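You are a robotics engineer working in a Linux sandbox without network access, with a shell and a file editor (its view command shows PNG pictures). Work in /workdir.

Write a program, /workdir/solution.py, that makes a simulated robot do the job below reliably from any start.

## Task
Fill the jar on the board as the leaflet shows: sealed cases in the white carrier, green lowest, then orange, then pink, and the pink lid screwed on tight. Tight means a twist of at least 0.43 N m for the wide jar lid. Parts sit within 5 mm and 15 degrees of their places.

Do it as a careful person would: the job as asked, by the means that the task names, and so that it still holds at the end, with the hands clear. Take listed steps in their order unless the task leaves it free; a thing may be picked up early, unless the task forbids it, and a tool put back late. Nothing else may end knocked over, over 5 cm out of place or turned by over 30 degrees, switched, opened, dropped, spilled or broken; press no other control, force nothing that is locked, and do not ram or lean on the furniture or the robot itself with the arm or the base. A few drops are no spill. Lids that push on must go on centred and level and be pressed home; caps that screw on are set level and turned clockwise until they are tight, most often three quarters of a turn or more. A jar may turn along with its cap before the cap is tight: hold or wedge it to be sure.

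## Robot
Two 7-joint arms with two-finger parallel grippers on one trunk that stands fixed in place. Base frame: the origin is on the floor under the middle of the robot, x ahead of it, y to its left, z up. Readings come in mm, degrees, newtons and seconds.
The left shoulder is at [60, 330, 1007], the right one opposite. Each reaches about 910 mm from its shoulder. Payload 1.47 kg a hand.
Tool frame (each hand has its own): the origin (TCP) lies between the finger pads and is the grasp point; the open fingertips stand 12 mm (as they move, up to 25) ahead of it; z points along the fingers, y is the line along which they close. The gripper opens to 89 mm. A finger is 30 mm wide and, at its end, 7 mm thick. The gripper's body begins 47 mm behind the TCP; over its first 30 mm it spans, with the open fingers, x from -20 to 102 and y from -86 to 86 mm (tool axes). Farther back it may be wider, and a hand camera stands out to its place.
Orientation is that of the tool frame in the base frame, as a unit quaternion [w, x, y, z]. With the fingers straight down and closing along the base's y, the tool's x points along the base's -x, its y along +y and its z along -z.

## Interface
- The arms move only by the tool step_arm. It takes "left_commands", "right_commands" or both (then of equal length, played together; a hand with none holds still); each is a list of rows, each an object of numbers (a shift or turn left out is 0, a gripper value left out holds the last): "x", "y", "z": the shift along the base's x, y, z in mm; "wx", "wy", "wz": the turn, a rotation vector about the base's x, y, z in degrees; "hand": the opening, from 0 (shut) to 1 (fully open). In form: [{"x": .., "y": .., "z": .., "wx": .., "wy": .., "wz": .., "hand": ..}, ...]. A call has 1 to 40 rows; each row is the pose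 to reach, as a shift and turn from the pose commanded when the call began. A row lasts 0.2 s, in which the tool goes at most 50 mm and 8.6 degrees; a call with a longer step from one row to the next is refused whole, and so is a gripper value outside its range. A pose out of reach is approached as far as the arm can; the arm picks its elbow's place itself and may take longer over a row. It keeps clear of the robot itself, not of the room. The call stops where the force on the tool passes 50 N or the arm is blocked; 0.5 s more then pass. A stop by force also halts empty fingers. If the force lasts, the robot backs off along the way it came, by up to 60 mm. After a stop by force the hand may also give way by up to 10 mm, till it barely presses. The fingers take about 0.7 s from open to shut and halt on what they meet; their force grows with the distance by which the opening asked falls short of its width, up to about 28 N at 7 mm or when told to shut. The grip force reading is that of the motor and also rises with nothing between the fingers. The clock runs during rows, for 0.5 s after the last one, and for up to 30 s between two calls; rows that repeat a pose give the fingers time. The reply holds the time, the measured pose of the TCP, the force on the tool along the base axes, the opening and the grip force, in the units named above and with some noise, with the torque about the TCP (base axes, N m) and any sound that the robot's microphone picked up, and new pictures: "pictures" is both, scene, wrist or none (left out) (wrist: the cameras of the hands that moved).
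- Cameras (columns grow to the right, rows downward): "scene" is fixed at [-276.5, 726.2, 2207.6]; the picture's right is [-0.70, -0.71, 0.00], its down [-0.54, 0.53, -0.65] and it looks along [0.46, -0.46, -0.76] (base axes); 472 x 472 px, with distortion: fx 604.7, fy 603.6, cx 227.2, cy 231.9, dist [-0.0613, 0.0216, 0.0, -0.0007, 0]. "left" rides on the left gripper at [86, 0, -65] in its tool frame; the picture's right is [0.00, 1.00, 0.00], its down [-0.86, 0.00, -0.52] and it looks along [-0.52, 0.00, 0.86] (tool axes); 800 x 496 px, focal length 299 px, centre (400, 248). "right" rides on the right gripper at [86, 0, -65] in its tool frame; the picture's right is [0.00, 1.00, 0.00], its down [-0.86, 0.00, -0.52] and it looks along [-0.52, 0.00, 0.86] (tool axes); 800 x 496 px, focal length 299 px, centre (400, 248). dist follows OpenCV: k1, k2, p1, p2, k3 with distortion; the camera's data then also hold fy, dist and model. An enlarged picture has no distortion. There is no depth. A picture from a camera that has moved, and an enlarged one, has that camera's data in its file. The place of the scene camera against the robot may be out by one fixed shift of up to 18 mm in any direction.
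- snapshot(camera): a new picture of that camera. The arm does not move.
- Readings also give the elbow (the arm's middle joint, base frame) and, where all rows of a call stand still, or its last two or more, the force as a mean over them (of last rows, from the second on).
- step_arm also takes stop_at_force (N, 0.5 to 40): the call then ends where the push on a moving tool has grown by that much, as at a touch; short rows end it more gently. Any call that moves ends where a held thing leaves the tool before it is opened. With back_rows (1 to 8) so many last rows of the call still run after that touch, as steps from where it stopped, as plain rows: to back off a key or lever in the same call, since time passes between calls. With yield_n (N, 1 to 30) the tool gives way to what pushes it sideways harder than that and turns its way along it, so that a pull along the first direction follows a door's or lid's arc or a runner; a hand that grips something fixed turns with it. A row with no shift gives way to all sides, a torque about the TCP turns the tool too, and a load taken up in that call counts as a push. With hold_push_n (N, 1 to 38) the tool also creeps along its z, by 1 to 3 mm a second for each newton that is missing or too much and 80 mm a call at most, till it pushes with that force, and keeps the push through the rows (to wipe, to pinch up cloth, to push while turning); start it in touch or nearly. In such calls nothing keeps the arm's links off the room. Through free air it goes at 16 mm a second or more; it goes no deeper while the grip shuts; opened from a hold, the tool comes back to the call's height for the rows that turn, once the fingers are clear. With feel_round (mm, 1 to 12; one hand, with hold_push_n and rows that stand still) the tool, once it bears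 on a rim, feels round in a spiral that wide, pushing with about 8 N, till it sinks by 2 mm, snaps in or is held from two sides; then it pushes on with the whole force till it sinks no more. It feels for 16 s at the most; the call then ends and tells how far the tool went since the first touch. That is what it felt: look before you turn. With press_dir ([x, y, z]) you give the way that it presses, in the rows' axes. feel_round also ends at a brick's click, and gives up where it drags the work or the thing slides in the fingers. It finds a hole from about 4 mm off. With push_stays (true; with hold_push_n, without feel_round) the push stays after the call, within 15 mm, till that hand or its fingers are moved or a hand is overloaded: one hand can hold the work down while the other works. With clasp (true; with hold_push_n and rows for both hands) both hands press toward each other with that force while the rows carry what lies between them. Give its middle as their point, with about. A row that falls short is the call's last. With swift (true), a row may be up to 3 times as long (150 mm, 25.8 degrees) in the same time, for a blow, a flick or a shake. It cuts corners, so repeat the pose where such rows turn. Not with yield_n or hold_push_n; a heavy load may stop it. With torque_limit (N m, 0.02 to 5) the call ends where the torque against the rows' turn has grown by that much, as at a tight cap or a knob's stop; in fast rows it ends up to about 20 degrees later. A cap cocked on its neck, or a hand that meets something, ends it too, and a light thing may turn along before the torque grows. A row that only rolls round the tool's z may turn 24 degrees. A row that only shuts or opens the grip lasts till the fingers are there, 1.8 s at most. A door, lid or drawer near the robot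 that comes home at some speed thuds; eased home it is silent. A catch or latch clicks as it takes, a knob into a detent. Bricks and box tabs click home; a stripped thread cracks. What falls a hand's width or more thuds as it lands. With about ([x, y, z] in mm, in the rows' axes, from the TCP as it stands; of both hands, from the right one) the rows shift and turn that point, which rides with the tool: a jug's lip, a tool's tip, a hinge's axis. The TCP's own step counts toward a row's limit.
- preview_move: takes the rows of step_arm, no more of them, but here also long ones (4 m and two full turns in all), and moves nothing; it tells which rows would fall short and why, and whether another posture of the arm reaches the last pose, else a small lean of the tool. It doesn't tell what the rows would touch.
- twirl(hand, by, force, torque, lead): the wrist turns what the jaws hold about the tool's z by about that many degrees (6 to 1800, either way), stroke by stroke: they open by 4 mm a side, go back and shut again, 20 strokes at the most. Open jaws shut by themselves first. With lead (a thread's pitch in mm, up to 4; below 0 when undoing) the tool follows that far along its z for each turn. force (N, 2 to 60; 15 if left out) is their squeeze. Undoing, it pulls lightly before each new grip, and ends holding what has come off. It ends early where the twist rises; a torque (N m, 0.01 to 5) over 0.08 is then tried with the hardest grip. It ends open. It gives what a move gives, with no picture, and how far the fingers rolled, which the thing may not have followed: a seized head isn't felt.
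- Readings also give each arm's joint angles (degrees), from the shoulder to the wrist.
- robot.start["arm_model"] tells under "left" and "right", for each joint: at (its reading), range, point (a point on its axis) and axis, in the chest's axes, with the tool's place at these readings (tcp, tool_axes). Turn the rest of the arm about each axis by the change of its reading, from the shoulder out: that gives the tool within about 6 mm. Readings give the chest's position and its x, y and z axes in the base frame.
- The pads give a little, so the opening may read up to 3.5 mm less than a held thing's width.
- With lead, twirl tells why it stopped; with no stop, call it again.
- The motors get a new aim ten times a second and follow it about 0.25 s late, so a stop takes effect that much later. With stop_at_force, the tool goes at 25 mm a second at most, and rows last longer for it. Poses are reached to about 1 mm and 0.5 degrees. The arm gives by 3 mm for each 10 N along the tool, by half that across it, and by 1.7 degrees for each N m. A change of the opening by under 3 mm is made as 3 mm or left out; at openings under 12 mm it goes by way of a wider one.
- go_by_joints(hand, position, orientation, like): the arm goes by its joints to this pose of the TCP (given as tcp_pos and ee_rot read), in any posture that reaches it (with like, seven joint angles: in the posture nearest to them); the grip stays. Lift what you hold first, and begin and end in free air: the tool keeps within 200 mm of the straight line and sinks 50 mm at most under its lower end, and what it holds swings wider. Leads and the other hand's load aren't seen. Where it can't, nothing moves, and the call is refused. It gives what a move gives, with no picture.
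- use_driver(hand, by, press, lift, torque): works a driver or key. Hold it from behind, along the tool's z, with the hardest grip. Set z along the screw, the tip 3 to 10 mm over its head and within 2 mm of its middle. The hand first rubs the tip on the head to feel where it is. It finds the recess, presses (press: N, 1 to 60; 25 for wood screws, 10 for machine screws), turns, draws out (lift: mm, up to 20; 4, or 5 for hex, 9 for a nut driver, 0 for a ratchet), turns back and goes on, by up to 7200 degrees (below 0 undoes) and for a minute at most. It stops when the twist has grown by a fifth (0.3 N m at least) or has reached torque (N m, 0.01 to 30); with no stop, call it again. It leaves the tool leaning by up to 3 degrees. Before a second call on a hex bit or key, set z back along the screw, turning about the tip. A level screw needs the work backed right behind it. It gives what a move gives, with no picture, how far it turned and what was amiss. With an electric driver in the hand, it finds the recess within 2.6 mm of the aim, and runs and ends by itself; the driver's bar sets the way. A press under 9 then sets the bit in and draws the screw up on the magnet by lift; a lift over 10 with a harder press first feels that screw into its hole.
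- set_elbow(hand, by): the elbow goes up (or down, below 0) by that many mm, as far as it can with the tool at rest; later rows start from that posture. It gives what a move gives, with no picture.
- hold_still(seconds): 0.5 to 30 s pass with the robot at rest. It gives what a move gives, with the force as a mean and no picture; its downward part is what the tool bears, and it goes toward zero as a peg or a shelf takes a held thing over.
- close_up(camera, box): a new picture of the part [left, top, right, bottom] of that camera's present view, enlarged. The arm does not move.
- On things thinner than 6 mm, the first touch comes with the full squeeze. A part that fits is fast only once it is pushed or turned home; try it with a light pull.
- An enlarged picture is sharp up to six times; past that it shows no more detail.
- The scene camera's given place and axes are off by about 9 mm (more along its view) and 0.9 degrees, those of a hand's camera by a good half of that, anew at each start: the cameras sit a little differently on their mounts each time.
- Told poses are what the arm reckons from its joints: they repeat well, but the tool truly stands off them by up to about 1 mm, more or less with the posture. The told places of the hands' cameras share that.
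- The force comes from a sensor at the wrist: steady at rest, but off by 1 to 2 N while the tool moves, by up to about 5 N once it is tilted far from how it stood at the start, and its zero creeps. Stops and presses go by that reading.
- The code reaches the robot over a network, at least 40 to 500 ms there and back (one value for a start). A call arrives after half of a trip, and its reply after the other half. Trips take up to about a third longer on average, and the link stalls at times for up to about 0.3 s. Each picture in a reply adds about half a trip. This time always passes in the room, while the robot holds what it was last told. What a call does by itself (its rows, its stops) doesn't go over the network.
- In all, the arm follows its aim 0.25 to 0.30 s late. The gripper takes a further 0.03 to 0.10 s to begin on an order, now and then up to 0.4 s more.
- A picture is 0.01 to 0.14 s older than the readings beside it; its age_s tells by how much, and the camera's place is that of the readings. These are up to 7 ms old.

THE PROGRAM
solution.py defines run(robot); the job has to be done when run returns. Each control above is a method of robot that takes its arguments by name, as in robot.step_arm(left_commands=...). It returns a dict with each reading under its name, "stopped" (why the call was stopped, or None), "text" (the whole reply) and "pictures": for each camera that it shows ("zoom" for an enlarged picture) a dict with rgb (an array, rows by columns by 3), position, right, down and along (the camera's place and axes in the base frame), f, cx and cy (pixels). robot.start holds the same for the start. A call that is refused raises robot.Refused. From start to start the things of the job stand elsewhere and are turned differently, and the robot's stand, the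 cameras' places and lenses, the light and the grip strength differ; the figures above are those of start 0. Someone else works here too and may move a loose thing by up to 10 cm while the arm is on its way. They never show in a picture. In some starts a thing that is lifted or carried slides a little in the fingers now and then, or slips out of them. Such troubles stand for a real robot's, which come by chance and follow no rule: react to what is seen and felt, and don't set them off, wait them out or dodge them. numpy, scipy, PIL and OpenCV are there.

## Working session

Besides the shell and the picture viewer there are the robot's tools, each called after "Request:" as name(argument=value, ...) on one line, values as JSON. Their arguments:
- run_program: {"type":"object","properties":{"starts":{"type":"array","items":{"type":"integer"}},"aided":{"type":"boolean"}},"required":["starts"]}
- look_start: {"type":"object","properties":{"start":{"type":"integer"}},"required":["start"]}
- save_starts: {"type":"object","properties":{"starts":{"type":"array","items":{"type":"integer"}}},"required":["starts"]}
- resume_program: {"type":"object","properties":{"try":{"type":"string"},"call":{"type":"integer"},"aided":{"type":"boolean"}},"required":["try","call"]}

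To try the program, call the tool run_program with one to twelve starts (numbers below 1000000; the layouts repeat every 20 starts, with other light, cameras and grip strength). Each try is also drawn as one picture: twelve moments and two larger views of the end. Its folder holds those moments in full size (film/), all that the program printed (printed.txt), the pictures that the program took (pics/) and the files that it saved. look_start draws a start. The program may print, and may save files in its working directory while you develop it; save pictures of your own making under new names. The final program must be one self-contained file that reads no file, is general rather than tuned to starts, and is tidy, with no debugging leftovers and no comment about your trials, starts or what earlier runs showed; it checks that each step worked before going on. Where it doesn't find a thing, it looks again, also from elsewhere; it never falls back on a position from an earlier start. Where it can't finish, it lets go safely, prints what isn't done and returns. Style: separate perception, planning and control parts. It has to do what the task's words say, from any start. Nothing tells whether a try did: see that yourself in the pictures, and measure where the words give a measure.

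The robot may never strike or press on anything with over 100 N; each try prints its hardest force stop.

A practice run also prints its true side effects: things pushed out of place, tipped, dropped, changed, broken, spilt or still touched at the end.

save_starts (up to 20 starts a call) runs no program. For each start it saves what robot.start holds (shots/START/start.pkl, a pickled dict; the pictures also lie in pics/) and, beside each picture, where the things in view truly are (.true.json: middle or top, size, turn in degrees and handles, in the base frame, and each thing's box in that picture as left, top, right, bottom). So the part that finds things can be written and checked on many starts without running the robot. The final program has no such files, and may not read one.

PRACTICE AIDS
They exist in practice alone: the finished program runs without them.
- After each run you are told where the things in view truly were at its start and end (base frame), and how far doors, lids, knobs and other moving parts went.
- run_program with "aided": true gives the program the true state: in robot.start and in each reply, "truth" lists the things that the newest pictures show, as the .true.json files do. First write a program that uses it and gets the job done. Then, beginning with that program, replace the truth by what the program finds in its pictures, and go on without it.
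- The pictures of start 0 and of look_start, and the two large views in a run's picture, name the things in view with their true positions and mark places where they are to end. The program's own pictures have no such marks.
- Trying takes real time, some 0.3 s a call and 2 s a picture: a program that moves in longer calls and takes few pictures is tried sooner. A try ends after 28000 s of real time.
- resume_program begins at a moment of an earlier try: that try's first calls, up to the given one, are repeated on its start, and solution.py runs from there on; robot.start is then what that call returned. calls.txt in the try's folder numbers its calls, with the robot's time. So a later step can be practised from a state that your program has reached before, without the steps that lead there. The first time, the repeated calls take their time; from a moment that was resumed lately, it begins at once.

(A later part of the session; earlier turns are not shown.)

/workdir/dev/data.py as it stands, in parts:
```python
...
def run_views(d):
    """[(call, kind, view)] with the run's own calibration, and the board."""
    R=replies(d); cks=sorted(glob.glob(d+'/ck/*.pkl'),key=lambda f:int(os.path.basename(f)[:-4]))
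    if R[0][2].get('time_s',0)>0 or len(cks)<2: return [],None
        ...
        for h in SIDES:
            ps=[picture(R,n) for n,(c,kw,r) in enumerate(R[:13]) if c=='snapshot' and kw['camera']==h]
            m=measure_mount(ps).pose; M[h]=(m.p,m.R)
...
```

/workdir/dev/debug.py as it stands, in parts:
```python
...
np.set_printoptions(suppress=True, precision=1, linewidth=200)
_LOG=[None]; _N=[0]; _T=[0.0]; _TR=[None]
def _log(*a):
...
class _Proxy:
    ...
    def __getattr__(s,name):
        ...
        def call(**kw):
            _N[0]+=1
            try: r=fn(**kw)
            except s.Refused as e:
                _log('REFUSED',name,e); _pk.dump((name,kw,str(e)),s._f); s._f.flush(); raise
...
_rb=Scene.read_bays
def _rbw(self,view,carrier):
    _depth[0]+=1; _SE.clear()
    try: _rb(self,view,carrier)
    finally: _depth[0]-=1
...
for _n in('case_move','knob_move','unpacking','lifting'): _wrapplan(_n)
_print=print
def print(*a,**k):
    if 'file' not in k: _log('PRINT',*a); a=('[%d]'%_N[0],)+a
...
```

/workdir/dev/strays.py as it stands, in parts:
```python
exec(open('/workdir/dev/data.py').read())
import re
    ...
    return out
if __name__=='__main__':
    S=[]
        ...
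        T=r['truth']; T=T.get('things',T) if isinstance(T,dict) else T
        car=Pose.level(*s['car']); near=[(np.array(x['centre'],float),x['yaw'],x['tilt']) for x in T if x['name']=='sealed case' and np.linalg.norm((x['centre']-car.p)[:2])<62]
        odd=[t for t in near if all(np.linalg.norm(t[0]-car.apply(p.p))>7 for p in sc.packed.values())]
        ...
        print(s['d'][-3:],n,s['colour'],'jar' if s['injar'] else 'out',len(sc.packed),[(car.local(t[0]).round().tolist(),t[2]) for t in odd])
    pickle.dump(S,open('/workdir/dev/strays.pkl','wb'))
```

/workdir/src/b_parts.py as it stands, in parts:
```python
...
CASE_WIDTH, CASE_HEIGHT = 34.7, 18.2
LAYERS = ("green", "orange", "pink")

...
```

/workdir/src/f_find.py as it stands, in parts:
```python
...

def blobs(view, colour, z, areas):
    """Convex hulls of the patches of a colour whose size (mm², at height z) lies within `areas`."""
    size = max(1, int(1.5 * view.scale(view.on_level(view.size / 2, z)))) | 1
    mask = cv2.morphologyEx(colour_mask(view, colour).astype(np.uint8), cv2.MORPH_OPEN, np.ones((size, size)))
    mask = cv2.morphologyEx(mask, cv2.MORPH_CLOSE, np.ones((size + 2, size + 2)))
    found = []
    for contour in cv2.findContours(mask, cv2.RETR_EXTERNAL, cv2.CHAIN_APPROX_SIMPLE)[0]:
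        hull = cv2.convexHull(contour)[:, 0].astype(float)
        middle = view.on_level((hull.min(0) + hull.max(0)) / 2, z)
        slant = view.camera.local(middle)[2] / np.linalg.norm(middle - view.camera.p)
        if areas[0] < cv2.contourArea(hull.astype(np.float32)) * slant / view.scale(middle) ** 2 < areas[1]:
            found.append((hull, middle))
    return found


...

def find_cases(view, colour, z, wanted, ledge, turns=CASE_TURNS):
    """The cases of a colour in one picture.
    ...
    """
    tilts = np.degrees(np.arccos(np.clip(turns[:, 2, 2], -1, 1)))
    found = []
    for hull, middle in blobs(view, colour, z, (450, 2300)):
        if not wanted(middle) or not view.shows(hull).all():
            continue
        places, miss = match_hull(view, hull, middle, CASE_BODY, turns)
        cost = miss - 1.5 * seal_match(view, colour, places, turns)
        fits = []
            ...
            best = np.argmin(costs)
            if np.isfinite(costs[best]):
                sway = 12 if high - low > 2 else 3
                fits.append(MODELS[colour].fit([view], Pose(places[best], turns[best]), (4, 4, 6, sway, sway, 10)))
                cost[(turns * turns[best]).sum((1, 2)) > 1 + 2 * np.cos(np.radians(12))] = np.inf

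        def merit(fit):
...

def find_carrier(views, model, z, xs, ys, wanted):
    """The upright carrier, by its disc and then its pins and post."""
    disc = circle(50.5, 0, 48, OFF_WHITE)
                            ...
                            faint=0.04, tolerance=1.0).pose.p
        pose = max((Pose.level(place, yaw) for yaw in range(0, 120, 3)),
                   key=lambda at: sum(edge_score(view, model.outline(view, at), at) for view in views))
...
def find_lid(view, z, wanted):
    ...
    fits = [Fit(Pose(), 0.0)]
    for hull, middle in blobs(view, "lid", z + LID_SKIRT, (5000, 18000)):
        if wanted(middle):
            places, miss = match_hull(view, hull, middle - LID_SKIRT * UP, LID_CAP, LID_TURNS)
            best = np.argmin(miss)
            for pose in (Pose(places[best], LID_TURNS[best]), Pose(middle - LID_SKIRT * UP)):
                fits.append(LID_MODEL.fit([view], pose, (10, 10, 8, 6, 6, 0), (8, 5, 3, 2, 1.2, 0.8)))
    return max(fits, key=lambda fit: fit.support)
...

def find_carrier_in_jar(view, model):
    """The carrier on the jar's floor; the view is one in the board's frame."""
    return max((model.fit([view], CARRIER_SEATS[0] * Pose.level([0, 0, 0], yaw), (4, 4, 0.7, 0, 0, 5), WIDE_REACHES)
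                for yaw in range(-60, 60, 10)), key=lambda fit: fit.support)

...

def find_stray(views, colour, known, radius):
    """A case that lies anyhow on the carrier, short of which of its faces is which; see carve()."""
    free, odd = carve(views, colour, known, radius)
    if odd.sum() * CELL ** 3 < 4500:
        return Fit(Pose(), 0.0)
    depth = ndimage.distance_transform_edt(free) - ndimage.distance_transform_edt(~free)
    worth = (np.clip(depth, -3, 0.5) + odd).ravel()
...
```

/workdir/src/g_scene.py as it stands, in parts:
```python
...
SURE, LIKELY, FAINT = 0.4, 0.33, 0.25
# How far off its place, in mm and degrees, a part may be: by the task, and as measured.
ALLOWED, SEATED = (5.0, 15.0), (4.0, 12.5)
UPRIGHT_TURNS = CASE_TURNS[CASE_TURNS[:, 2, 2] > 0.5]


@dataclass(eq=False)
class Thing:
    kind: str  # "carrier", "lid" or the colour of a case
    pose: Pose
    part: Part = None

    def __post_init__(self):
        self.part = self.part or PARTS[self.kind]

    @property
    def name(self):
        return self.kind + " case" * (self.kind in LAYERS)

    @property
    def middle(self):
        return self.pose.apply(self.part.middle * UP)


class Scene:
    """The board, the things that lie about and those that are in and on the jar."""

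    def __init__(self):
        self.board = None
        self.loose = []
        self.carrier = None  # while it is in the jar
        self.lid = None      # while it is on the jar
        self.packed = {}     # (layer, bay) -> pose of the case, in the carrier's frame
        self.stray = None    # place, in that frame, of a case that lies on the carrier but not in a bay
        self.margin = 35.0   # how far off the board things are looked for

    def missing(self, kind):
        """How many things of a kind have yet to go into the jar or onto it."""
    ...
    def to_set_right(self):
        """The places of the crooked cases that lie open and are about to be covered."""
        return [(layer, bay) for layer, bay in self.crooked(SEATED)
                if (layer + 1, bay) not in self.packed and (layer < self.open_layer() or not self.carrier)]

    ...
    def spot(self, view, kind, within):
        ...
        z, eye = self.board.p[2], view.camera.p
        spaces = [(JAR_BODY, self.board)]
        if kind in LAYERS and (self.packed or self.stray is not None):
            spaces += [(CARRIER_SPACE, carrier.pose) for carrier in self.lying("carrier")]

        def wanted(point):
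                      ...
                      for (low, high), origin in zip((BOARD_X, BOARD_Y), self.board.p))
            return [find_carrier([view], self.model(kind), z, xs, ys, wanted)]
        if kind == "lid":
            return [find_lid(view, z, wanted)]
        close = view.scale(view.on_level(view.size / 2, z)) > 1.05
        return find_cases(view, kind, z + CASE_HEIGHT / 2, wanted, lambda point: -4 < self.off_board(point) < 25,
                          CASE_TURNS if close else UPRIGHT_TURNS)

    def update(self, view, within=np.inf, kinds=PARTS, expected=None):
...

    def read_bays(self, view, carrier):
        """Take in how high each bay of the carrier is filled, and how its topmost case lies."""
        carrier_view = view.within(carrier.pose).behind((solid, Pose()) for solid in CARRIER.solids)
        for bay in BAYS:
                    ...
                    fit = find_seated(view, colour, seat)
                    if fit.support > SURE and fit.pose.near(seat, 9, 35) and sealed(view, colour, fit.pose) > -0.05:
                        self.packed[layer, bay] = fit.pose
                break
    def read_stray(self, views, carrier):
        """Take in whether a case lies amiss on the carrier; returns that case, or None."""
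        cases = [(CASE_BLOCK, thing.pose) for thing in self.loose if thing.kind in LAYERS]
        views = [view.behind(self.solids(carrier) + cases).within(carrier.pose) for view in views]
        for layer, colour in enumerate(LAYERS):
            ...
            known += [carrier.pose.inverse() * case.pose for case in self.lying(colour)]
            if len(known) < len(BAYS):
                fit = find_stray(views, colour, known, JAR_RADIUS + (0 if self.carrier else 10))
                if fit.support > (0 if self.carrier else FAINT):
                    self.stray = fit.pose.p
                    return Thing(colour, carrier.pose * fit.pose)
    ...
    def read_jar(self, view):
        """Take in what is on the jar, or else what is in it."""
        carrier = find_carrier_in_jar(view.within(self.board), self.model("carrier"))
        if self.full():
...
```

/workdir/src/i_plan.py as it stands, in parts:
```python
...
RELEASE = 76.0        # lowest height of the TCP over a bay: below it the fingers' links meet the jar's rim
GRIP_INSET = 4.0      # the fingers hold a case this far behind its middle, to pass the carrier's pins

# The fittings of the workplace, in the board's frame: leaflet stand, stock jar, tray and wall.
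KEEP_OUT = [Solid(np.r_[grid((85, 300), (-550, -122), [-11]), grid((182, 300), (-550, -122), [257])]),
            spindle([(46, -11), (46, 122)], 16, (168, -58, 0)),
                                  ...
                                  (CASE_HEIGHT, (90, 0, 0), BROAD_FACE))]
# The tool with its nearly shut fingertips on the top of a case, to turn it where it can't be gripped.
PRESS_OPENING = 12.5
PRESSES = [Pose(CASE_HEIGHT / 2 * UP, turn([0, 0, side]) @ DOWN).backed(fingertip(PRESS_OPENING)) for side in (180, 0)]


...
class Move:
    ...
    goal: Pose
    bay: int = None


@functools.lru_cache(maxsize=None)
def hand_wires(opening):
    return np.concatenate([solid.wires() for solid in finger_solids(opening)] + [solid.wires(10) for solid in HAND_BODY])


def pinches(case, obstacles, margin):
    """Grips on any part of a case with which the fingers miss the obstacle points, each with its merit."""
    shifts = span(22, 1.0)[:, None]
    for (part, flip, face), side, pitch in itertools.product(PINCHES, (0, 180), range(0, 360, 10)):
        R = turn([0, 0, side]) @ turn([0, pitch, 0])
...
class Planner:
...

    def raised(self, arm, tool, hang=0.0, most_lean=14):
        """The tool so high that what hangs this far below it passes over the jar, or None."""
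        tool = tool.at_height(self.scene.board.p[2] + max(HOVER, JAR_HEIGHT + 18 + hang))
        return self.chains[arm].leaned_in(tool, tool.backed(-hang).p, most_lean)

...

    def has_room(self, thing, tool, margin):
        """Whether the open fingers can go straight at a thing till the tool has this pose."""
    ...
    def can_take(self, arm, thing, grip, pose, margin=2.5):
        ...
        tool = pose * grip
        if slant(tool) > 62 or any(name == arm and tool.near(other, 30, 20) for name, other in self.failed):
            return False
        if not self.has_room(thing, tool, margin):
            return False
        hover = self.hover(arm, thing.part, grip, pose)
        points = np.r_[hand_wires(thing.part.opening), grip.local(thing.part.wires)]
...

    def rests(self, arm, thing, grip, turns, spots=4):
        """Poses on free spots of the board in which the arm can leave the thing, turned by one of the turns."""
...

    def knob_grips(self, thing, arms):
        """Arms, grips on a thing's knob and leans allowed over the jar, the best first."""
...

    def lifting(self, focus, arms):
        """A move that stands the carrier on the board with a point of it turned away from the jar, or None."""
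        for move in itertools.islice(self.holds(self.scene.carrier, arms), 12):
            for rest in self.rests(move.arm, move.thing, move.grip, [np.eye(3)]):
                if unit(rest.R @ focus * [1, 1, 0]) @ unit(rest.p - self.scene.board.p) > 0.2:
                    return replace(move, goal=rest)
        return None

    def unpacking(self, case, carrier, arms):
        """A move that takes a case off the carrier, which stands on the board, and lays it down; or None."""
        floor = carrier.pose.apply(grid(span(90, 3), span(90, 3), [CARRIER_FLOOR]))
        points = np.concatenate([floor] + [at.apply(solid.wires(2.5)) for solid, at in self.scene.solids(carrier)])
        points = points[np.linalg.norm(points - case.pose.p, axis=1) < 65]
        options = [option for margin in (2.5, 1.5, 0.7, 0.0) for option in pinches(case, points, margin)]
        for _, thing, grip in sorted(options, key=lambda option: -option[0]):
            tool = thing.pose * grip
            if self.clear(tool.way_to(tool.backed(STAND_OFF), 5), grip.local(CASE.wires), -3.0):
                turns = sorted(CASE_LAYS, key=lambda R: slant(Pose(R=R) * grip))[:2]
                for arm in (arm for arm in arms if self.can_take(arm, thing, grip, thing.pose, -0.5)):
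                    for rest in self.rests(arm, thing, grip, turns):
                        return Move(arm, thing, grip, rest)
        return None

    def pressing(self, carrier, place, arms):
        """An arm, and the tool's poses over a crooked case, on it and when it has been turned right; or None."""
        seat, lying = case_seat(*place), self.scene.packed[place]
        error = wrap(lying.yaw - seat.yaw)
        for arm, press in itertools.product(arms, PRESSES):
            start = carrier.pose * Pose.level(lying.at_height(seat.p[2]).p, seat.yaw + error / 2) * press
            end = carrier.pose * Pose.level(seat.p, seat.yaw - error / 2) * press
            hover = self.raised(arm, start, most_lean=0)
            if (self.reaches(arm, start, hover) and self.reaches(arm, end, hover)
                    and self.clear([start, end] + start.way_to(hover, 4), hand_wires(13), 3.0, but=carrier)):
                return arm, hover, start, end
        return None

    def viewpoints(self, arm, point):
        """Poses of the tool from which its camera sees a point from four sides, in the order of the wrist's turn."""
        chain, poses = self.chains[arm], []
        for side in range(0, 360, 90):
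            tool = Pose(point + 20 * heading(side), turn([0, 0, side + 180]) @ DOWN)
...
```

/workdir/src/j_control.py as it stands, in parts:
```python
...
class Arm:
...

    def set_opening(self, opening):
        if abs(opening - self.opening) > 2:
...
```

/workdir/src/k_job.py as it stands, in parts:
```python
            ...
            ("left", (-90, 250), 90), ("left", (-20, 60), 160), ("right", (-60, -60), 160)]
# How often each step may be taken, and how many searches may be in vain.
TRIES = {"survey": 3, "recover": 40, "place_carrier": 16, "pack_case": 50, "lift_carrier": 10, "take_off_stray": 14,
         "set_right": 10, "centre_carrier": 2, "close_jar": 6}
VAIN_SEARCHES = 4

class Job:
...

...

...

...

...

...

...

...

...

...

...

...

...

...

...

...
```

```bash
cd /workdir; cp -r src /tmp/src_027; cat > /tmp/e.py <<'E'
exec(open('/workdir/dev/ed.py').read())
# ---- blobs: join the pieces that a seal splits
sub('f_find.py','''def blobs(view, colour, z, areas):
    """Convex hulls of the patches of a colour whose size (mm², at height z) lies within `areas`."""
    size = max(1, int(1.5 * view.scale(view.on_level(view.size / 2, z)))) | 1
    mask = cv2.morphologyEx(colour_mask(view, colour).astype(np.uint8), cv2.MORPH_OPEN, np.ones((size, size)))
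    mask = cv2.morphologyEx(mask, cv2.MORPH_CLOSE, np.ones((size + 2, size + 2)))
    found = []
    for contour in cv2.findContours(mask, cv2.RETR_EXTERNAL, cv2.CHAIN_APPROX_SIMPLE)[0]:
        hull = cv2.convexHull(contour)[:, 0].astype(float)
        middle = view.on_level((hull.min(0) + hull.max(0)) / 2, z)
        slant = view.camera.local(middle)[2] / np.linalg.norm(middle - view.camera.p)
        if areas[0] < cv2.contourArea(hull.astype(np.float32)) * slant / view.scale(middle) ** 2 < areas[1]:
            found.append((hull, middle))
    return found
''','''@dataclass
class Patch:
    """A convex piece of a picture, with its place and its size (mm²) if it lay at some height."""
    hull: np.ndarray
    middle: np.ndarray
    area: float

    @staticmethod
    def about(view, pixels, z):
        hull = cv2.convexHull(np.float32(pixels))[:, 0]
        middle = view.on_level((hull.min(0) + hull.max(0)) / 2, z)
        slant = view.camera.local(middle)[2] / np.linalg.norm(middle - view.camera.p)
        return Patch(hull, middle, cv2.contourArea(hull) * slant / view.scale(middle) ** 2)


def patches(view, colour, z, areas):
    """The patches of a colour whose size lies within `areas`. Pieces that a seal parts are joined."""
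    size = max(1, int(1.5 * view.scale(view.on_level(view.size / 2, z)))) | 1
    mask = cv2.morphologyEx(colour_mask(view, colour).astype(np.uint8), cv2.MORPH_OPEN, np.ones((size, size)))
    mask = cv2.morphologyEx(mask, cv2.MORPH_CLOSE, np.ones((size + 2, size + 2)))
    contours = cv2.findContours(mask, cv2.RETR_EXTERNAL, cv2.CHAIN_APPROX_SIMPLE)[0]
    found = []
    for piece in (Patch.about(view, contour[:, 0], z) for contour in contours):
        if piece.area > 60:
            for other in found:
                both = Patch.about(view, np.r_[piece.hull, other.hull], z)
                if both.area < min(1500, 2 * (piece.area + other.area)):
                    piece, found = both, [patch for patch in found if patch is not other]
            found.append(piece)
    return [patch for patch in found if areas[0] < patch.area < areas[1]]
''')
sub('f_find.py','''def find_cases(view, colour, z, wanted, ledge, turns=CASE_TURNS):''','''def find_cases(view, colour, z, wanted, ledge):''')
sub('f_find.py','''    tilts = np.degrees(np.arccos(np.clip(turns[:, 2, 2], -1, 1)))
    found = []
    for hull, middle in blobs(view, colour, z, (450, 2300)):
        if not wanted(middle) or not view.shows(hull).all():
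            continue
        places, miss = match_hull(view, hull, middle, CASE_BODY, turns)
''','''    turns = CASE_TURNS
    tilts = np.degrees(np.arccos(np.clip(turns[:, 2, 2], -1, 1)))
    found = []
    for patch in patches(view, colour, z, (400, 2300)):
        if not wanted(patch.middle) or not view.shows(patch.hull).all():
            continue
        places, miss = match_hull(view, patch.hull, patch.middle, CASE_BODY, turns)
''')
sub('f_find.py','''            if np.isfinite(costs[best]):
                sway = 12 if high - low > 2 else 3
                fits.append(MODELS[colour].fit([view], Pose(places[best], turns[best]), (4, 4, 6, sway, sway, 10)))
                cost[(turns * turns[best]).sum((1, 2)) > 1 + 2 * np.cos(np.radians(12))] = np.inf
''','''            sway = 12 if high - low > 2 else 3
            fits.append(MODELS[colour].fit([view], Pose(places[best], turns[best]), (4, 4, 6, sway, sway, 10)))
            cost[(turns * turns[best]).sum((1, 2)) > 1 + 2 * np.cos(np.radians(12))] = np.inf
''')
sub('f_find.py','''    for hull, middle in blobs(view, "lid", z + LID_SKIRT, (5000, 18000)):
        if wanted(middle):
            places, miss = match_hull(view, hull, middle - LID_SKIRT * UP, LID_CAP, LID_TURNS)
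            best = np.argmin(miss)
            for pose in (Pose(places[best], LID_TURNS[best]), Pose(middle - LID_SKIRT * UP)):
''','''    for patch in patches(view, "lid", z + LID_SKIRT, (5000, 18000)):
        if wanted(patch.middle):
            rim = patch.middle - LID_SKIRT * UP
            places, miss = match_hull(view, patch.hull, rim, LID_CAP, LID_TURNS)
            best = np.argmin(miss)
            for pose in (Pose(places[best], LID_TURNS[best]), Pose(rim)):
''')
# ---- carrier yaw continuity
sub('f_find.py','''def find_carrier(views, model, z, xs, ys, wanted):
    """The upright carrier, by its disc and then its pins and post."""''','''def find_carrier(views, model, z, xs, ys, wanted, last_yaw):
    """The upright carrier, by its disc and then its pins and post. Of its three like turns, the nearest is taken."""''')
sub('f_find.py','''(Pose.level(place, yaw) for yaw in range(0, 120, 3)),''','''(Pose.level(place, last_yaw + yaw) for yaw in range(-60, 60, 3)),''')
sub('f_find.py','''def find_carrier_in_jar(view, model):
    """The carrier on the jar's floor; the view is one in the board's frame."""
    return max((model.fit([view], CARRIER_SEATS[0] * Pose.level([0, 0, 0], yaw), (4, 4, 0.7, 0, 0, 5), WIDE_REACHES)
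''','''def find_carrier_in_jar(view, model, last_yaw):
    """The carrier on the jar's floor; the view is one in the board's frame."""
    return max((model.fit([view], Pose.level(JAR_FLOOR * UP, last_yaw + yaw), (4, 4, 0.7, 0, 0, 5), WIDE_REACHES)
''')
sub('g_scene.py','''UPRIGHT_TURNS = CASE_TURNS[CASE_TURNS[:, 2, 2] > 0.5]
''','')
sub('g_scene.py','''        self.packed = {} ''','''        self.carrier_yaw = CARRIER_SEATS[0].yaw  # as it was last left, which tells its bays apart
        self.packed = {} ''')
sub('g_scene.py','''        spaces = [(JAR_BODY, self.board)]
''','''        spaces = [(JAR_BODY, self.board)]
        if kind in LAYERS:
            spaces += [(LID_KNOB, lid.pose) for lid in self.lying("lid")]
''')
sub('g_scene.py','''z, xs, ys, wanted)]''','''z, xs, ys, wanted, self.carrier_yaw)]''')
sub('g_scene.py','''        close = view.scale(view.on_level(view.size / 2, z)) > 1.05
        return find_cases(view, kind, z + CASE_HEIGHT / 2, wanted, lambda point: -4 < self.off_board(point) < 25,
                          CASE_TURNS if close else UPRIGHT_TURNS)
''','''        return find_cases(view, kind, z + CASE_HEIGHT / 2, wanted, lambda point: -4 < self.off_board(point) < 25)
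''')
sub('g_scene.py','''        carrier = find_carrier_in_jar(view.within(self.board), self.model("carrier"))''','''        carrier = find_carrier_in_jar(view.within(self.board), self.model("carrier"), self.carrier_yaw - self.board.yaw)''')
# ---- read_bays
sub('g_scene.py','''    def read_bays(self, view, carrier):
        """Take in how high each bay of the carrier is filled, and how its topmost case lies."""
''','''    def read_bays(self, view, carrier, filled=None):
        """Take in how high each bay of the carrier is filled, and how its topmost case lies.

        A case that was neither there before nor just put in the place `filled` has to show its seal.
        """
''')
sub('g_scene.py','''                    if fit.support > SURE and fit.pose.near(seat, 9, 35) and sealed(view, colour, fit.pose) > -0.05:
''','''                    expected = (layer, bay) in (filled, *self.packed)
                    if (fit.support > SURE and fit.pose.near(seat, 9, 35)
                            and (expected or sealed(view, colour, fit.pose) > 0.1)):
''')
E
python3 /tmp/e.py; grep -n "blobs" -r src dev/*.py | head
cat > /tmp/t.py <<'E'
exec(open('/workdir/dev/data.py').read())
import collections as C
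res=C.Counter(); t0=time.time()
for d in sorted(glob.glob('/workdir/runs/027_*'))[:12]:
    R=replies(d); cks=sorted(int(os.path.basename(f)[:-4]) for f in glob.glob(d+'/ck/*.pkl'))
    calls=[n for n,(c,kw,r) in enumerate(R[:14]) if c=='snapshot'][-2:]
    V,s=ck_views(d,calls); board=s.board
    T=R[0][2]['truth']; T=T.get('things',T) if isinstance(T,dict) else T
    T=[t for t in T if t['name']=='sealed case']
    sc=Scene(); sc.board=board
    for v in V:
        sc.update(v)
        for th in sc.loose:
            if th.kind in LAYERS:
                t=min(T,key=lambda t:np.linalg.norm(t['centre']-th.pose.p)); e=np.linalg.norm(t['centre']-th.pose.p)
                k='false' if e>25 else 'ok' if th.pose.tilt<45 and abs(wrap(th.pose.yaw+90-t['yaw']))<25 else 'yaw' if th.pose.tilt<45 else 'tilt'
                if v is V[-1]: res[k]+=1
                if k in('false','tilt'): print(d[-3:],th.kind,k,th.pose.p,round(th.pose.tilt),t['centre'],t['tilt'])
print(res,time.time()-t0)
E
python3 /tmp/t.py
```

```text
623 pink tilt [478.65 352.3  764.33] 157 [478.0, 353.0, 765.0] 22
630 orange tilt [541.1  196.35 779.24] 90 [549.0, 197.0, 770.0] 0
Counter({'ok': 104, 'tilt': 1, 'yaw': 1}) 130.62829518318176
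```

```bash
cd /workdir; cat > /tmp/e.py <<'E'
exec(open('/workdir/dev/ed.py').read())
s=open('/workdir/src/i_plan.py').read()
a=s.index('    def rests(self'); b=s.index('    def knob_grips(self')
s=s[:a]+'''    def places(self, thing, turns, spots):
        """Poses in which the thing, turned by one of the turns, would lie on one of so many free spots."""
        for place in itertools.islice(self.free_spots(thing), spots):
            for R, yaw in itertools.product(turns, range(0, 360, 30)):
                height = -(thing.part.solids[0].corners @ R.T)[:, 2].min()
                yield Pose(place + height * UP, turn([0, 0, yaw]) @ R)

    def rests(self, arm, thing, grip, turns, spots=4):
        """Those of the places in which the arm can leave the thing."""
        return (pose for pose in self.places(thing, turns, spots) if self.can_take(arm, thing, grip, pose))

    def laying(self, case, pose, turns, arms, good):
        """A move that takes a case from a pose and lays it, turned by one of the turns, in a good one; or None."""
        worst = {grip: max(slant(pose * grip), min(slant(Pose(R=R) * grip) for R in turns)) for grip in CASE_GRIPS}
        grips = sorted((grip for grip in CASE_GRIPS if worst[grip] < 62), key=lambda grip: round(worst[grip] / 10))
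        moves = (Move(arm, case, grip, rest) for grip, arm in itertools.product(grips, arms)
                 if self.can_take(arm, case, grip, pose) for rest in self.rests(arm, case, grip, turns))
        return next((move for move in itertools.islice(moves, 40) if good(case, move.goal)), None)

    def case_move(self, cases, layer, arms):
        """A move that packs one of the cases or else lays one so that fewer moves are left to do it; or None."""
        bays = [bay for bay in BAYS if (layer, bay) not in self.scene.packed]

        def packing(case, pose):
            return self.packing([case], [pose], bays, arms, layer)

        def righting(case, pose):
            if pose.tilt > 125:
                return self.laying(case, pose, CASE_SIDEWAYS, arms, righting)
            return self.laying(case, pose, [np.eye(3)], arms, packing)

        def moving(case, pose):
            return self.laying(case, pose, [max(CASE_LAYS, key=lambda R: R[2] @ pose.R[2])], arms, righting)

        if not any(self.can_fill(arm, grip, self.scene.seat(layer, bay))
                   for arm, grip, bay in itertools.product(arms, BAY_GRIPS, bays)):
            return None
        move = self.packing(cases, [case.pose for case in cases], bays, arms, layer)
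        for way, case in itertools.product((righting, moving), cases):
            move = move or way(case, case.pose)
        return move

'''+s[b:]
a=s.index('    def lifting(self'); b=s.index('    def viewpoints(self')
s=s[:a]+'''    def lifting(self, focus, arms):
        """A move that stands the carrier on the board with room beside it toward a point of it, or None."""
        carrier, outward = self.scene.carrier, unit(focus * [1, 1, 0])
        holds = list(itertools.islice(self.holds(carrier, arms), 12))

        def merit(rest):
            beside = rest.apply(DRAG_RADIUS * outward + 25 * UP)
            return (self.scene.off_board(beside) < -30, rest.R @ outward @ unit(rest.p - self.scene.board.p) > -0.1,
                    self.clear([Pose(beside)], CASE.wires, 14))

        for rest, move in itertools.product(sorted(self.places(carrier, [np.eye(3)], 8), key=merit, reverse=True), holds):
            if self.can_take(move.arm, carrier, move.grip, rest):
                return replace(move, goal=rest)
        return None

    def way_in(self, move):
        """The tool's poses on its way to a case on the carrier: over it, over the entry, at the entry, at the case."""
        tool, hover = move.thing.pose * move.grip, self.hover(move.arm, move.thing.part, move.grip, move.thing.pose)
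        entry = tool.backed(3 * STAND_OFF)
        return hover and [hover, entry.at_height(max(entry.p[2], hover.p[2])), entry, tool]

    def can_unpack(self, move):
        """Whether the fingers get in to a case on the carrier, and out again with it."""
        way = self.way_in(move)
        if way is None or self.has_failed(move.arm, way[-1]):
            return False
        tools = [pose for a, b in zip(way, way[1:]) for pose in a.way_to(b, 10)]
        return (all(self.reaches(move.arm, pose, way[0]) for pose in way[1:])
                and self.clear(tools, move.grip.local(CASE.wires), -3.0)
                and self.clear(tools[:-4], hand_wires(move.thing.part.opening), 1.0)
                and self.clear(tools[-4:], hand_wires(move.thing.part.opening), -0.5))

    def unpacking(self, case, carrier, arms):
        """A move that takes a case off the carrier, which stands on the board, and lays it down; or None."""
        floor = carrier.pose.apply(grid(span(90, 3), span(90, 3), [CARRIER_FLOOR]))
        points = np.concatenate([floor] + [at.apply(solid.wires(2.5)) for solid, at in self.scene.solids(carrier)])
        points = points[np.linalg.norm(points - case.pose.p, axis=1) < 65]
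        options = [option for margin in (2.5, 1.5, 0.7, 0.0) for option in pinches(case, points, margin)]
        for (_, thing, grip), arm in itertools.product(sorted(options, key=lambda option: -option[0]), arms):
            if self.can_unpack(Move(arm, thing, grip, thing.pose)):
                turns = sorted(CASE_LAYS, key=lambda R: slant(Pose(R=R) * grip))[:2]
                for rest in self.rests(arm, thing, grip, turns):
                    return Move(arm, thing, grip, rest)
        return None

    def stroke(self, arms, ends, margin, but=None):
        """The first stroke between a pair of the fingertips' poses that one of the arms can make, or None."""
        for tips, arm in itertools.product(ends, arms):
            start, end = (tip.backed(fingertip(PRESS_OPENING)) for tip in tips)
            hover = self.raised(arm, start, most_lean=0)
            if self.reaches(arm, start, hover) and self.reaches(arm, end, hover) and not self.has_failed(arm, start):
                tools = hover.way_to(start, 10) + start.way_to(end, 6) + end.backed(STAND_OFF).way_to(hover, 5)
                if self.clear(tools, hand_wires(round(PRESS_OPENING)), margin, but):
                    return Stroke(arm, hover, start, end)
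        return None

    def straightening(self, carrier, place, arms):
        """A stroke that brings a crooked case to its seat, or None."""
        seat, lying = case_seat(*place), self.scene.packed[place]
        error = wrap(lying.yaw - seat.yaw)
        start = carrier.pose * Pose.level(lying.at_height(seat.p[2]).p, seat.yaw + error / 2)
        end = carrier.pose * Pose.level(seat.p, seat.yaw - error / 2)
        tips = [Pose(CASE_HEIGHT / 2 * UP, turn([0, 0, side]) @ DOWN) for side in (180, 0)]
        return self.stroke(arms, [(start * tip, end * tip) for tip in tips], 3.0, but=carrier)

    def dragging(self, case, carrier, arms):
        """A stroke that draws a case out between two bays of the carrier and onto the board, or None."""
        corners = case.pose.apply(CASE_BODY.corners)
        top = corners[corners[:, 2] > corners[:, 2].max() - 1.5].mean(0)
        side = bearing(case.pose.p - carrier.pose.p)
        gap = side - wrap(side - carrier.pose.yaw - 60, 120)
        shift = (carrier.pose.p + DRAG_RADIUS * heading(gap) - case.pose.p) * [1, 1, 0]
        tips = [Pose(top + out * unit(shift), turn([0, 0, gap + swivel]) @ DOWN)
                for out in (4, 8, 12) for swivel in (180, 0, 90, 270)]
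        return self.stroke(arms, [(tip, tip.shifted(shift)) for tip in tips], 1.5)

'''+s[b:]
open('/workdir/src/i_plan.py','w').write(s)
sub('i_plan.py','''# The tool with its nearly shut fingertips on the top of a case, to turn it where it can't be gripped.
PRESS_OPENING = 12.5
PRESSES = [Pose(CASE_HEIGHT / 2 * UP, turn([0, 0, side]) @ DOWN).backed(fingertip(PRESS_OPENING)) for side in (180, 0)]
''','')
sub('i_plan.py','''to pass the carrier's pins
''','''to pass the carrier's pins
PRESS_OPENING = 12.0  # of the fingers when their tips push a case along
DRAG_RADIUS = 92.0    # how far from the carrier's axis a stray case is drawn
''')
sub('i_plan.py','''    bay: int = None

''','''    bay: int = None


@dataclass
class Stroke:
    """An arm comes down from a hover, sets its fingertips on a case at the start and pushes it to the end."""
    arm: str
    hover: Pose
    start: Pose
    end: Pose

''')
sub('i_plan.py','''    def has_room(self''','''    def has_failed(self, arm, tool):
        return any(name == arm and tool.near(other, 30, 20) for name, other in self.failed)

    def has_room(self''')
sub('i_plan.py','''        if slant(tool) > 62 or any(name == arm and tool.near(other, 30, 20) for name, other in self.failed):
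            return False
        if not self.has_room(thing, tool, margin):
            return False
''','''        if slant(tool) > 62 or self.has_failed(arm, tool) or not self.has_room(thing, tool, margin):
            return False
''')
sub('i_plan.py','''    def raised(self, arm, tool, hang=0.0, most_lean=14):
        """The tool so high that what hangs this far below it passes over the jar, or None."""
        tool = tool.at_height(self.scene.board.p[2] + max(HOVER, JAR_HEIGHT + 18 + hang))
''','''    def travel_height(self, hang):
        """The height of the TCP at which what hangs this far below it passes over the jar."""
        return self.scene.board.p[2] + max(HOVER, JAR_HEIGHT + 18 + hang)

    def raised(self, arm, tool, hang=0.0, most_lean=14):
        """The tool at the height of travel, or None."""
        tool = tool.at_height(self.travel_height(hang))
''')
sub('i_plan.py','PRESS_OPENING = 12.0 ','PRESS_OPENING = 12.5 ')

# ---- scene
sub('g_scene.py','''ALLOWED, SEATED = (5.0, 15.0), (4.0, 12.5)''','''ALLOWED, SEATED, NEAT = (5.0, 15.0), (4.0, 12.5), (3.4, 11.0)''')
sub('g_scene.py','''may be: by the task, and as measured.''','''may be: by the task, as measured, and where it is easily bettered.''')
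sub('g_scene.py','''in self.crooked(SEATED)
''','''in self.crooked(SEATED if self.carrier else NEAT)
''')
sub('g_scene.py','''        cases = [(CASE_BLOCK, thing.pose) for thing in self.loose if thing.kind in LAYERS]
''','''        for view in views:  # one that fell into its place may show its seal from one side only
            known = dict(self.packed)
            self.read_bays(view, carrier)
            self.packed.update(known)
        cases = [(CASE_BLOCK, thing.pose) for thing in self.loose if thing.kind in LAYERS]
''')

# ---- job
sub('k_job.py','''# How often each step may be taken, and how many searches may be in vain.
TRIES = {"survey": 3, "recover": 40, "place_carrier": 16, "pack_case": 50, "lift_carrier": 10, "take_off_stray": 14,
         "set_right": 10, "centre_carrier": 2, "close_jar": 6}
VAIN_SEARCHES = 4''','''# How often each step may be taken, and how many searches may be in vain, till one more case is packed.
TRIES = {"survey": 3, "recover": 14, "place_carrier": 8, "pack_case": 12, "lift_carrier": 3, "take_off_stray": 6,
         "set_right": 7, "centre_carrier": 2, "close_jar": 5}
VAIN_SEARCHES = 3''')
sub('k_job.py','''        self.tried, self.vain_searches = collections.Counter(), 0
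''','''        self.tried = collections.Counter()
''')
sub('k_job.py','''            self.vain_searches += 1
            if kind in LAYERS and self.vain_searches == 2:  # it may be hidden in the jar''','''            self.tried["search"] += 1
            if kind in LAYERS and self.tried["search"] == 1:  # it may be hidden in the jar''')
sub('k_job.py','''and self.vain_searches < VAIN_SEARCHES''','''and self.tried["search"] < VAIN_SEARCHES''')
sub('k_job.py','''        while step := next(filter(self.may_try, self.agenda()), None):
            self.tried[step.__name__] += 1
            self.attempt(step)
''','''        most_packed = 0
        while step := next(filter(self.may_try, self.agenda()), None):
            self.tried[step.__name__] += 1
            self.attempt(step)
            if len(self.scene.packed) > most_packed:
                most_packed = len(self.scene.packed)
                self.tried.clear()
''')
sub('k_job.py','''        clear = arm.aim.backed(STAND_OFF)
        hang = overhang(arm.held.part, arm.grip) if arm.held else 0.0
        top = self.planner.raised(arm.name, upright(clear) if slant(clear) > 8 else clear, hang)
        top = top or clear.at_height(self.scene.board.p[2] + HOVER)
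        if clear.p[2] < top.p[2]:
            arm.glide(clear, top)
        elif arm.aim.p[2] < top.p[2] - 5:
            arm.glide(clear)
''','''        hang = overhang(arm.held.part, arm.grip) if arm.held else 0.0
        height = self.planner.travel_height(hang)
        if arm.aim.p[2] < height - 5:
            clear = arm.aim.backed(min(STAND_OFF, height - arm.aim.p[2] - 5))
            top = self.planner.raised(arm.name, upright(clear) if slant(clear) > 8 else clear, hang)
            arm.glide(clear, top or clear.at_height(height))
''')
sub('k_job.py','''    def arm_order(self):''','''    def hover_over(self, thing):
        """Send an arm to where its camera sees a thing from near by."""
        for name in self.arm_order():
            for pose in self.planner.viewpoints(name, thing.pose.p):
                return self.send(name, pose, thing.part.opening)
        self.scene.forget(thing)
        raise Trouble(f"the {thing.name} is out of reach")

    def arm_order(self):''')
sub('k_job.py','''            move = plan(things)
            if move is None:
                for thing in things:
                    self.scene.forget(thing)
                raise Trouble(f"no way was found to take the {things[0].name}")
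            hover = self.hover_for(move)
            if confirmed:
                return move, hover
            self.scene.update(self.arm.look(), within=260, expected=move.thing)
            confirmed = any(np.linalg.norm(seen.pose.p - move.thing.pose.p) < 30 for seen in self.scene.lying(kind))
''','''            move = plan(things)
            thing = move.thing if move else things[0]
            if move:
                hover = self.hover_for(move)
                if confirmed:
                    return move, hover
            elif confirmed:
                self.scene.forget(thing)
                raise Trouble(f"no way was found to take the {thing.name}")
            else:
                self.hover_over(thing)
            self.scene.update(self.arm.look(), within=260, expected=thing)
            confirmed = any(np.linalg.norm(seen.pose.p - thing.pose.p) < 30 for seen in self.scene.lying(kind))
''')
sub('k_job.py','''    def inspect(self, carrier):''','''    def inspect(self, carrier, filled=None):''')
sub('k_job.py','''        self.scene.read_bays(view, carrier)
''','''        self.scene.read_bays(view, carrier, filled)
''')
sub('k_job.py','''        self.inspect(scene.carrier)
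        if (layer''','''        self.inspect(scene.carrier, (layer, move.bay))
        if (layer''')
s=open('/workdir/src/k_job.py').read()
a=s.index('    def unpack(self'); b=s.index('    # ---- The lid')
s=s[:a]+'''    def unpack(self, move, carrier):
        """Take a case off the carrier and lay it on the board."""
        case, on_carrier = move.thing, carrier.pose.inverse() * move.thing.pose
        self.hover_for(move)
        arm = self.arm
        self.gauge_carrier([arm.look_at(carrier.middle, 75)], carrier)
        case.pose = carrier.pose * on_carrier
        hover, above, entry, tool = self.planner.way_in(move)
        self.planner.failed.append((arm.name, tool))  # till it has worked
        arm.glide(hover, above, entry)
        if arm.feel(tool, 3) > 2.5:
            arm.glide(entry)
            raise Trouble(f"the fingers met something on their way to the {case.name} on the carrier")
        arm.seize(case, move.grip)
        if arm.feel(entry, 6) > 2.5:
            arm.feel(tool, 3)
            arm.release(case.part.opening)
            arm.glide(entry)
            raise Trouble(f"the {case.name} is stuck on the carrier")
        self.planner.failed.pop()
        arm.glide(above, hover)
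        self.lay_down(move.goal)
        self.scene.forget(case)
        self.scene.update(arm.look(), within=200, kinds=[case.kind])

    def push(self, stroke):
        """Push a case along with the fingertips on its top."""
        self.send(stroke.arm, stroke.hover, PRESS_OPENING)
        arm = self.arm
        arm.glide(stroke.hover, stroke.start.backed(14))
        if arm.feel(stroke.start.backed(-6), 3) > 12:
            self.planner.failed.append((arm.name, stroke.start))
            raise Trouble("the fingertips met something on their way to a case on the carrier")
        arm.rub(stroke.end.at_height(arm.aim.p[2]), 4)
        arm.glide(stroke.end.backed(STAND_OFF), stroke.hover)
        arm.set_opening(CASE.opening)

    def take_off_stray(self):
        """Draw a stray case off the carrier if it lies between two bays, or else pick it off."""
        carrier, arms = self.visit_carrier(), self.arm_order()
        stray = self.look_for_stray(carrier)
        if stray is None:
            return
        between = abs(wrap(bearing(self.scene.stray), 120)) > 35 and self.tried["take_off_stray"] % 3 != 0
        stroke = self.planner.dragging(stray, carrier, arms)
        move = None if stroke and between else self.planner.unpacking(stray, carrier, arms)
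        if move:
            self.unpack(move, carrier)
        elif stroke:
            self.push(stroke)
            self.scene.update(self.arm.look(), within=200, kinds=[stray.kind])
        else:
            raise Trouble(f"no way was found to take the stray {stray.name}")

    def set_right(self):
        """Push a crooked case to its seat or, where that does not serve, take it out of its bay."""
        scene, carrier = self.scene, self.visit_carrier()
        for place in scene.to_set_right()[:1]:
            stroke = self.planner.straightening(carrier, place, self.arm_order())
            if stroke and self.tried["set_right"] < TRIES["set_right"] - 1:
                self.push(stroke)
            else:
                case = Thing(LAYERS[place[0]], carrier.pose * scene.packed.pop(place))
                move = self.planner.unpacking(case, carrier, self.arm_order())
                if move:
                    self.unpack(move, carrier)
                else:
                    scene.packed[place] = carrier.pose.inverse() * case.pose
            self.visit_carrier()

'''+s[b:]
open('/workdir/src/k_job.py','w').write(s)
# carrier yaw
sub('k_job.py','''        self.scene.loose.insert(0, arm.release(arm.held.part.opening))
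''','''        self.scene.loose.insert(0, self.let_go())
''')
sub('k_job.py','''        self.scene.carrier = arm.release(CARRIER.opening)
''','''        self.scene.carrier = self.let_go()
''')
sub('k_job.py','''    def lay_down(self, rest):''','''    def let_go(self):
        """Open the fingers; returns the thing that they held."""
        thing = self.arm.release(self.arm.held.part.opening)
        if thing.part is CARRIER:
            self.scene.carrier_yaw = thing.pose.yaw
        return thing

    def lay_down(self, rest):''')
sub('k_job.py','''        self.scene.lid = self.arm.release(LID.opening)
''','''        self.scene.lid = self.let_go()
''')
# dev layer
sub('/workdir/dev/debug.py','''def _rbw(self,view,carrier):''','''def _rbw(self,view,carrier,*a):''')
sub('/workdir/dev/debug.py','''_rb(self,view,carrier)''','''_rb(self,view,carrier,*a)''')
sub('/workdir/dev/debug.py','''            _N[0]+=1
''','''            _N[0]+=1
            if _N[0]>_CAP[0]: raise RuntimeError('call cap')
''')
sub('/workdir/dev/debug.py','''_LOG=[None];''','''_CAP=[520]; _LOG=[None];''')
sub('/workdir/dev/debug.py','''_print=print
''','''def _wrapstroke(name):
    fn=getattr(Planner,name)
    def g(self,*a):
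        m=fn(self,*a); _log('   plan',name,m and (m.arm,m.start.p,'to',m.end.p)); return m
    setattr(Planner,name,g)
for _n in('straightening','dragging'): _wrapstroke(_n)
_print=print
''')
E
python3 /tmp/e.py && ./build.sh
for d in runs/027_*; do awk '/===== lift_carrier/{on=1;k=0} on&&/touch/{k++; if(k<=2) print substr(FILENAME,15,3), $0; else on=0}' $d/log.txt | sed 's/err.*open/open/; s/T \[.*//' | head -2 | cut -c1-110; done
```

```text
2389 lines
620 [ 87 143.0] l step touch [637.1   8.5 862.5] open 34.1 F [0.0, 0.2, 0.1] 
620 [ 89 148.8] l step touch [636.9   8.9 959.9] open 15.6 F [0.2, 0.3, -0.5] 
621 [143 250.2] l step touch [589.5 -40.6 861.8] open 34.0 F [0.0, 0.2, 0.2] 
621 [145 256.1] l step touch [589.1 -40.2 959.4] open 15.5 F [0.1, 0.1, -0.9] 
622 [169 299.0] r step touch [436.7 -37.8 862.9] open 34.1 F [0.0, -0.1, -0.5] 
622 [171 304.7] r step touch [436.9 -37.9 961.8] open 15.6 F [-0.3, -0.3, -1.5] 
623 [ 93 172.9] l step touch [486.6  59.9 862.3] open 34.1 F [-0.1, 0.2, 0.0] 
623 [ 95 178.6] l step touch [486.1  60.2 960.1] open 15.5 F [-0.2, 0.3, -0.6] 
624 [ 76 149.9] l step touch [488.5  10.  862.8] open 33.9 F [0.1, 0.0, 0.4] 
624 [ 78 156.1] l step touch [487.7  10.2 960.6] open 15.7 F [0.0, 0.0, -0.6] 
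625 [157 266.8] l step touch [439.   61.5 862.4] open 33.9 F [0.2, 0.4, 0.4] 
625 [159 272.4] l step touch [438.7  62.2 960. ] open 15.6 F [0.0, 0.2, -0.6] 
626 [159 307.7] l step touch [489.2  10.1 862.5] open 34.1 F [-0.2, 0.3, 0.0] 
626 [161 313.6] l step touch [488.9  10.  961. ] open 15.6 F [-0.4, 0.3, -1.6] 
627 [200 385.5] l step touch [485.9  58.2 863. ] open 33.9 F [0.1, -0.3, -0.4] 
627 [202 391.7] l step touch [485.6  58.5 961.4] open 15.7 F [0.4, -0.7, -1.3] 
628 [ 92 199.6] r step touch [438.6  11.2 862.3] open 33.9 F [0.2, 0.2, -0.2] 
628 [ 94 206.3] r step touch [438.9  11.4 961.1] open 15.6 F [-0.1, 0.1, -0.7] 
629 [ 92 175.8] r step touch [439.4 -37.9 862.1] open 34.1 F [0.2, -0.6, 0.2] 
629 [ 94 181.7] r step touch [439.7 -38.3 961.4] open 15.6 F [-0.3, -0.1, -0.6] 
630 [ 58 119.0] r step touch [486.9   9.  862.6] open 34.1 F [-0.2, 0.0, -0.1] 
630 [ 60 125.1] r step touch [486.7   9.1 960.7] open 15.5 F [-0.1, 0.1, -0.4] 
631 [206 392.3] r step touch [687.1 -38.7 862. ] open 33.8 F [-0.6, -0.2, 0.5] 
631 [208 398.0] r step touch [687.8 -38.9 958.8] open 15.6 F [-0.3, -0.1, -0.6] 
```

```bash
cd /workdir; cat > /tmp/e.py <<'E'
exec(open('/workdir/dev/ed.py').read())
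sub('j_control.py','''    def set_opening(self''','''    def weigh(self):
        """The downward force on the tool at rest."""
        return -self.command("hold_still", self.aim, seconds=1.0)[self.name + "_ft_force"][2]

    def set_opening(self''')
sub('b_parts.py','''LAYERS = (''','''CASE_WEIGHT, CARRIER_WEIGHT, JAR_WEIGHT = 0.08, 0.35, 1.0  # N
LAYERS = (''')
sub('k_job.py','''        """Take hold of the carrier in the jar."""
        self.hover_for(move)
        self.gauge_carrier([self.arm.look_at(move.thing.middle, 66)], move.thing)
        self.arm.glide((move.thing.pose * move.grip).backed(STAND_OFF))
        self.close_in(move)
        self.arm.seize(move.thing, move.grip)
        self.scene.carrier = None
''','''        """Take hold of the carrier in the jar; returns what the empty hand weighed."""
        self.hover_for(move)
        self.gauge_carrier([self.arm.look_at(move.thing.middle, 66)], move.thing)
        self.arm.glide((move.thing.pose * move.grip).backed(STAND_OFF))
        tare = self.arm.weigh()
        self.close_in(move)
        self.arm.seize(move.thing, move.grip)
        self.scene.carrier = None
        return tare
''')
sub('k_job.py','''        self.seize_carrier(move)
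        if self.arm.feel(self.arm.aim.shifted(JAR_HEIGHT * UP), 6) > 5:
            raise Trouble("the carrier is stuck in the jar")
''','''        heaviest = self.seize_carrier(move) + CARRIER_WEIGHT + CASE_WEIGHT * len(scene.packed) + 0.7 * JAR_WEIGHT
        arm, seat = self.arm, scene.carrier_seat(move.thing.pose)
        aside = seat * Pose(5 * UP - 2 * unit(focus * [1, 1, 0]))  # lest what juts out catch under the jar's neck
        arm.glide(arm.aim.shifted(4 * UP), aside * arm.grip)
        if arm.feel(arm.aim.shifted(JAR_HEIGHT * UP), 6) > 5 or arm.weigh() > heaviest:
            self.stand_carrier(seat)
            raise Trouble("the carrier does not come out of the jar")
''')
sub('f_find.py','''def find_stray(views, colour, known, radius):
    """A case that lies anyhow on the carrier, short of which of its faces is which; see carve()."""
    free, odd = carve(views, colour, known, radius)
    if odd.sum() * CELL ** 3 < 4500:
        return Fit(Pose(), 0.0)
''','''def find_stray(views, colour, free, odd):
    """A case that lies anyhow on the carrier, short of which of its faces is which; see carve()."""
''')
sub('g_scene.py','''            if len(known) < len(BAYS):
                fit = find_stray(views, colour, known, JAR_RADIUS + (0 if self.carrier else 10))
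                if fit.support > (0 if self.carrier else FAINT):
''','''            if len(known) >= len(BAYS):
                continue
            free, odd = carve(views, colour, known, JAR_RADIUS + (0 if self.carrier else 10))
            share = odd.sum() * CELL ** 3 / CASE_BODY.hull.volume
            if share > 0.22:
                fit = find_stray(views, colour, free, odd)
                if self.carrier or share > 0.6 or fit.support > FAINT:
''')
E
python3 /tmp/e.py
cat > dev/straytest.py <<'E'
exec(open('/workdir/dev/data.py').read())
S=load('/workdir/dev/strays.pkl')
def setup(s):
    car=Thing('carrier',Pose.level(*s['car'])); sc=Scene(); sc.packed={k:Pose(*v) for k,v in s['packed'].items()}
    V=[]
    for p,cam,tool,op,ch in s['V']:
        p=dict(p); p['rgb']=cv2.imdecode(p['rgb'],-1); T=Pose(*tool)
        V.append(View(p,Pose(*cam),[(q,T) for q in finger_solids(op)],ch))
    loose=[(k,Pose(p,R)) for k,p,R in s['loose']]
    views=[v.behind(sc.solids(car)+[(CASE_BLOCK,p) for k,p in loose]).within(car.pose) for v in V]
    layer=LAYERS.index(s['colour']); known=[p for k,p in sc.packed.items() if k[0]==layer]+[car.pose.inverse()*p for k,p in loose if k==s['colour']]
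    return car,views,known
def evaluate(fn,only=None):
    ok=n=0
    for i,s in enumerate(S):
        if s['injar'] or not s['truth'] or (only and i not in only): continue
        car,views,known=setup(s); t0=time.time()
        free,odd=carve(views,s['colour'],known,73); f=fn(views,s['colour'],free,odd,known)
        t=min(s['truth'],key=lambda t:np.linalg.norm(car.pose.local(t[0])-f.pose.p)); e=np.linalg.norm(car.pose.local(t[0])-f.pose.p)
        tt=min(t[2],180-t[2]); ft=min(f.pose.tilt,180-f.pose.tilt); good=e<3.5 and abs(tt-ft)<8; ok+=good; n+=1
        print(i,s['d'][-3:],s['n'],s['colour'][0],len(s['packed']),'vol %.2f'%(odd.sum()*8/CASE_BODY.hull.volume),'truth',car.pose.local(t[0]).round(),tt,'err %.1f tilt %.0f sup %.2f'%(e,ft,f.support),'' if good else 'BAD','%.0fs'%(time.time()-t0))
    print(ok,'of',n)
if __name__=='__main__': evaluate(lambda v,c,f,o,k:find_stray(v,c,f,o))
E
python3 dev/straytest.py
```

```text
1 602 200 o 5 vol 1.52 truth [-36.   1.  20.] 90 err 1.4 tilt 90 sup 0.61  5s
3 620 231 p 7 vol 0.85 truth [-33.   9.  20.] 90 err 0.7 tilt 90 sup 0.60  5s
5 621 163 o 4 vol 0.96 truth [-35.  10.  20.] 90 err 1.9 tilt 87 sup 0.52  5s
7 622 189 o 5 vol 1.51 truth [-37.   6.  20.] 90 err 0.9 tilt 89 sup 0.64  5s
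9 623 113 g 2 vol 1.59 truth [-25. -15.  22.] 48 err 1.2 tilt 61 sup 0.25 BAD 5s
11 623 199 o 4 vol 2.39 truth [-16.  20.  44.] 30 err 9.9 tilt 65 sup 0.40 BAD 5s
12 623 221 g 3 vol 1.48 truth [ 6. 31. 22.] 48 err 1.3 tilt 50 sup 0.59  4s
14 623 307 g 3 vol 0.75 truth [-2. 37. 20.] 90 err 0.8 tilt 90 sup 0.51  5s
16 624 96 g 1 vol 1.36 truth [-23. -18.  21.] 49 err 1.1 tilt 50 sup 0.52  5s
18 625 302 p 8 vol 1.31 truth [ 19. -34.  20.] 90 err 1.5 tilt 90 sup 0.63  4s
20 626 178 o 3 vol 1.34 truth [ 21. -29.  16.] 2 err 6.1 tilt 64 sup 0.33 BAD 4s
21 626 237 o 3 vol 1.43 truth [ 21. -30.  18.] 5 err 7.2 tilt 64 sup 0.45 BAD 4s
23 627 219 p 8 vol 1.16 truth [ 23. -26.  20.] 90 err 1.3 tilt 90 sup 0.59  4s
24 627 303 p 8 vol 1.11 truth [ 23. -26.  20.] 90 err 1.3 tilt 89 sup 0.59  4s
25 627 315 p 8 vol 1.17 truth [ 23. -26.  20.] 90 err 0.3 tilt 89 sup 0.58  5s
27 628 112 g 2 vol 1.89 truth [25. 27. 12.] 0 err 5.5 tilt 87 sup 0.41 BAD 4s
29 629 112 g 2 vol 0.81 truth [13. 32. 20.] 90 err 7.3 tilt 74 sup 0.24 BAD 5s
32 630 78 g 0 vol 1.36 truth [27.  9. 21.] 48 err 1.0 tilt 49 sup 0.63  4s
34 631 287 p 6 vol 0.84 truth [20. 34. 20.] 90 err 1.1 tilt 90 sup 0.71  3s
13 of 19
```

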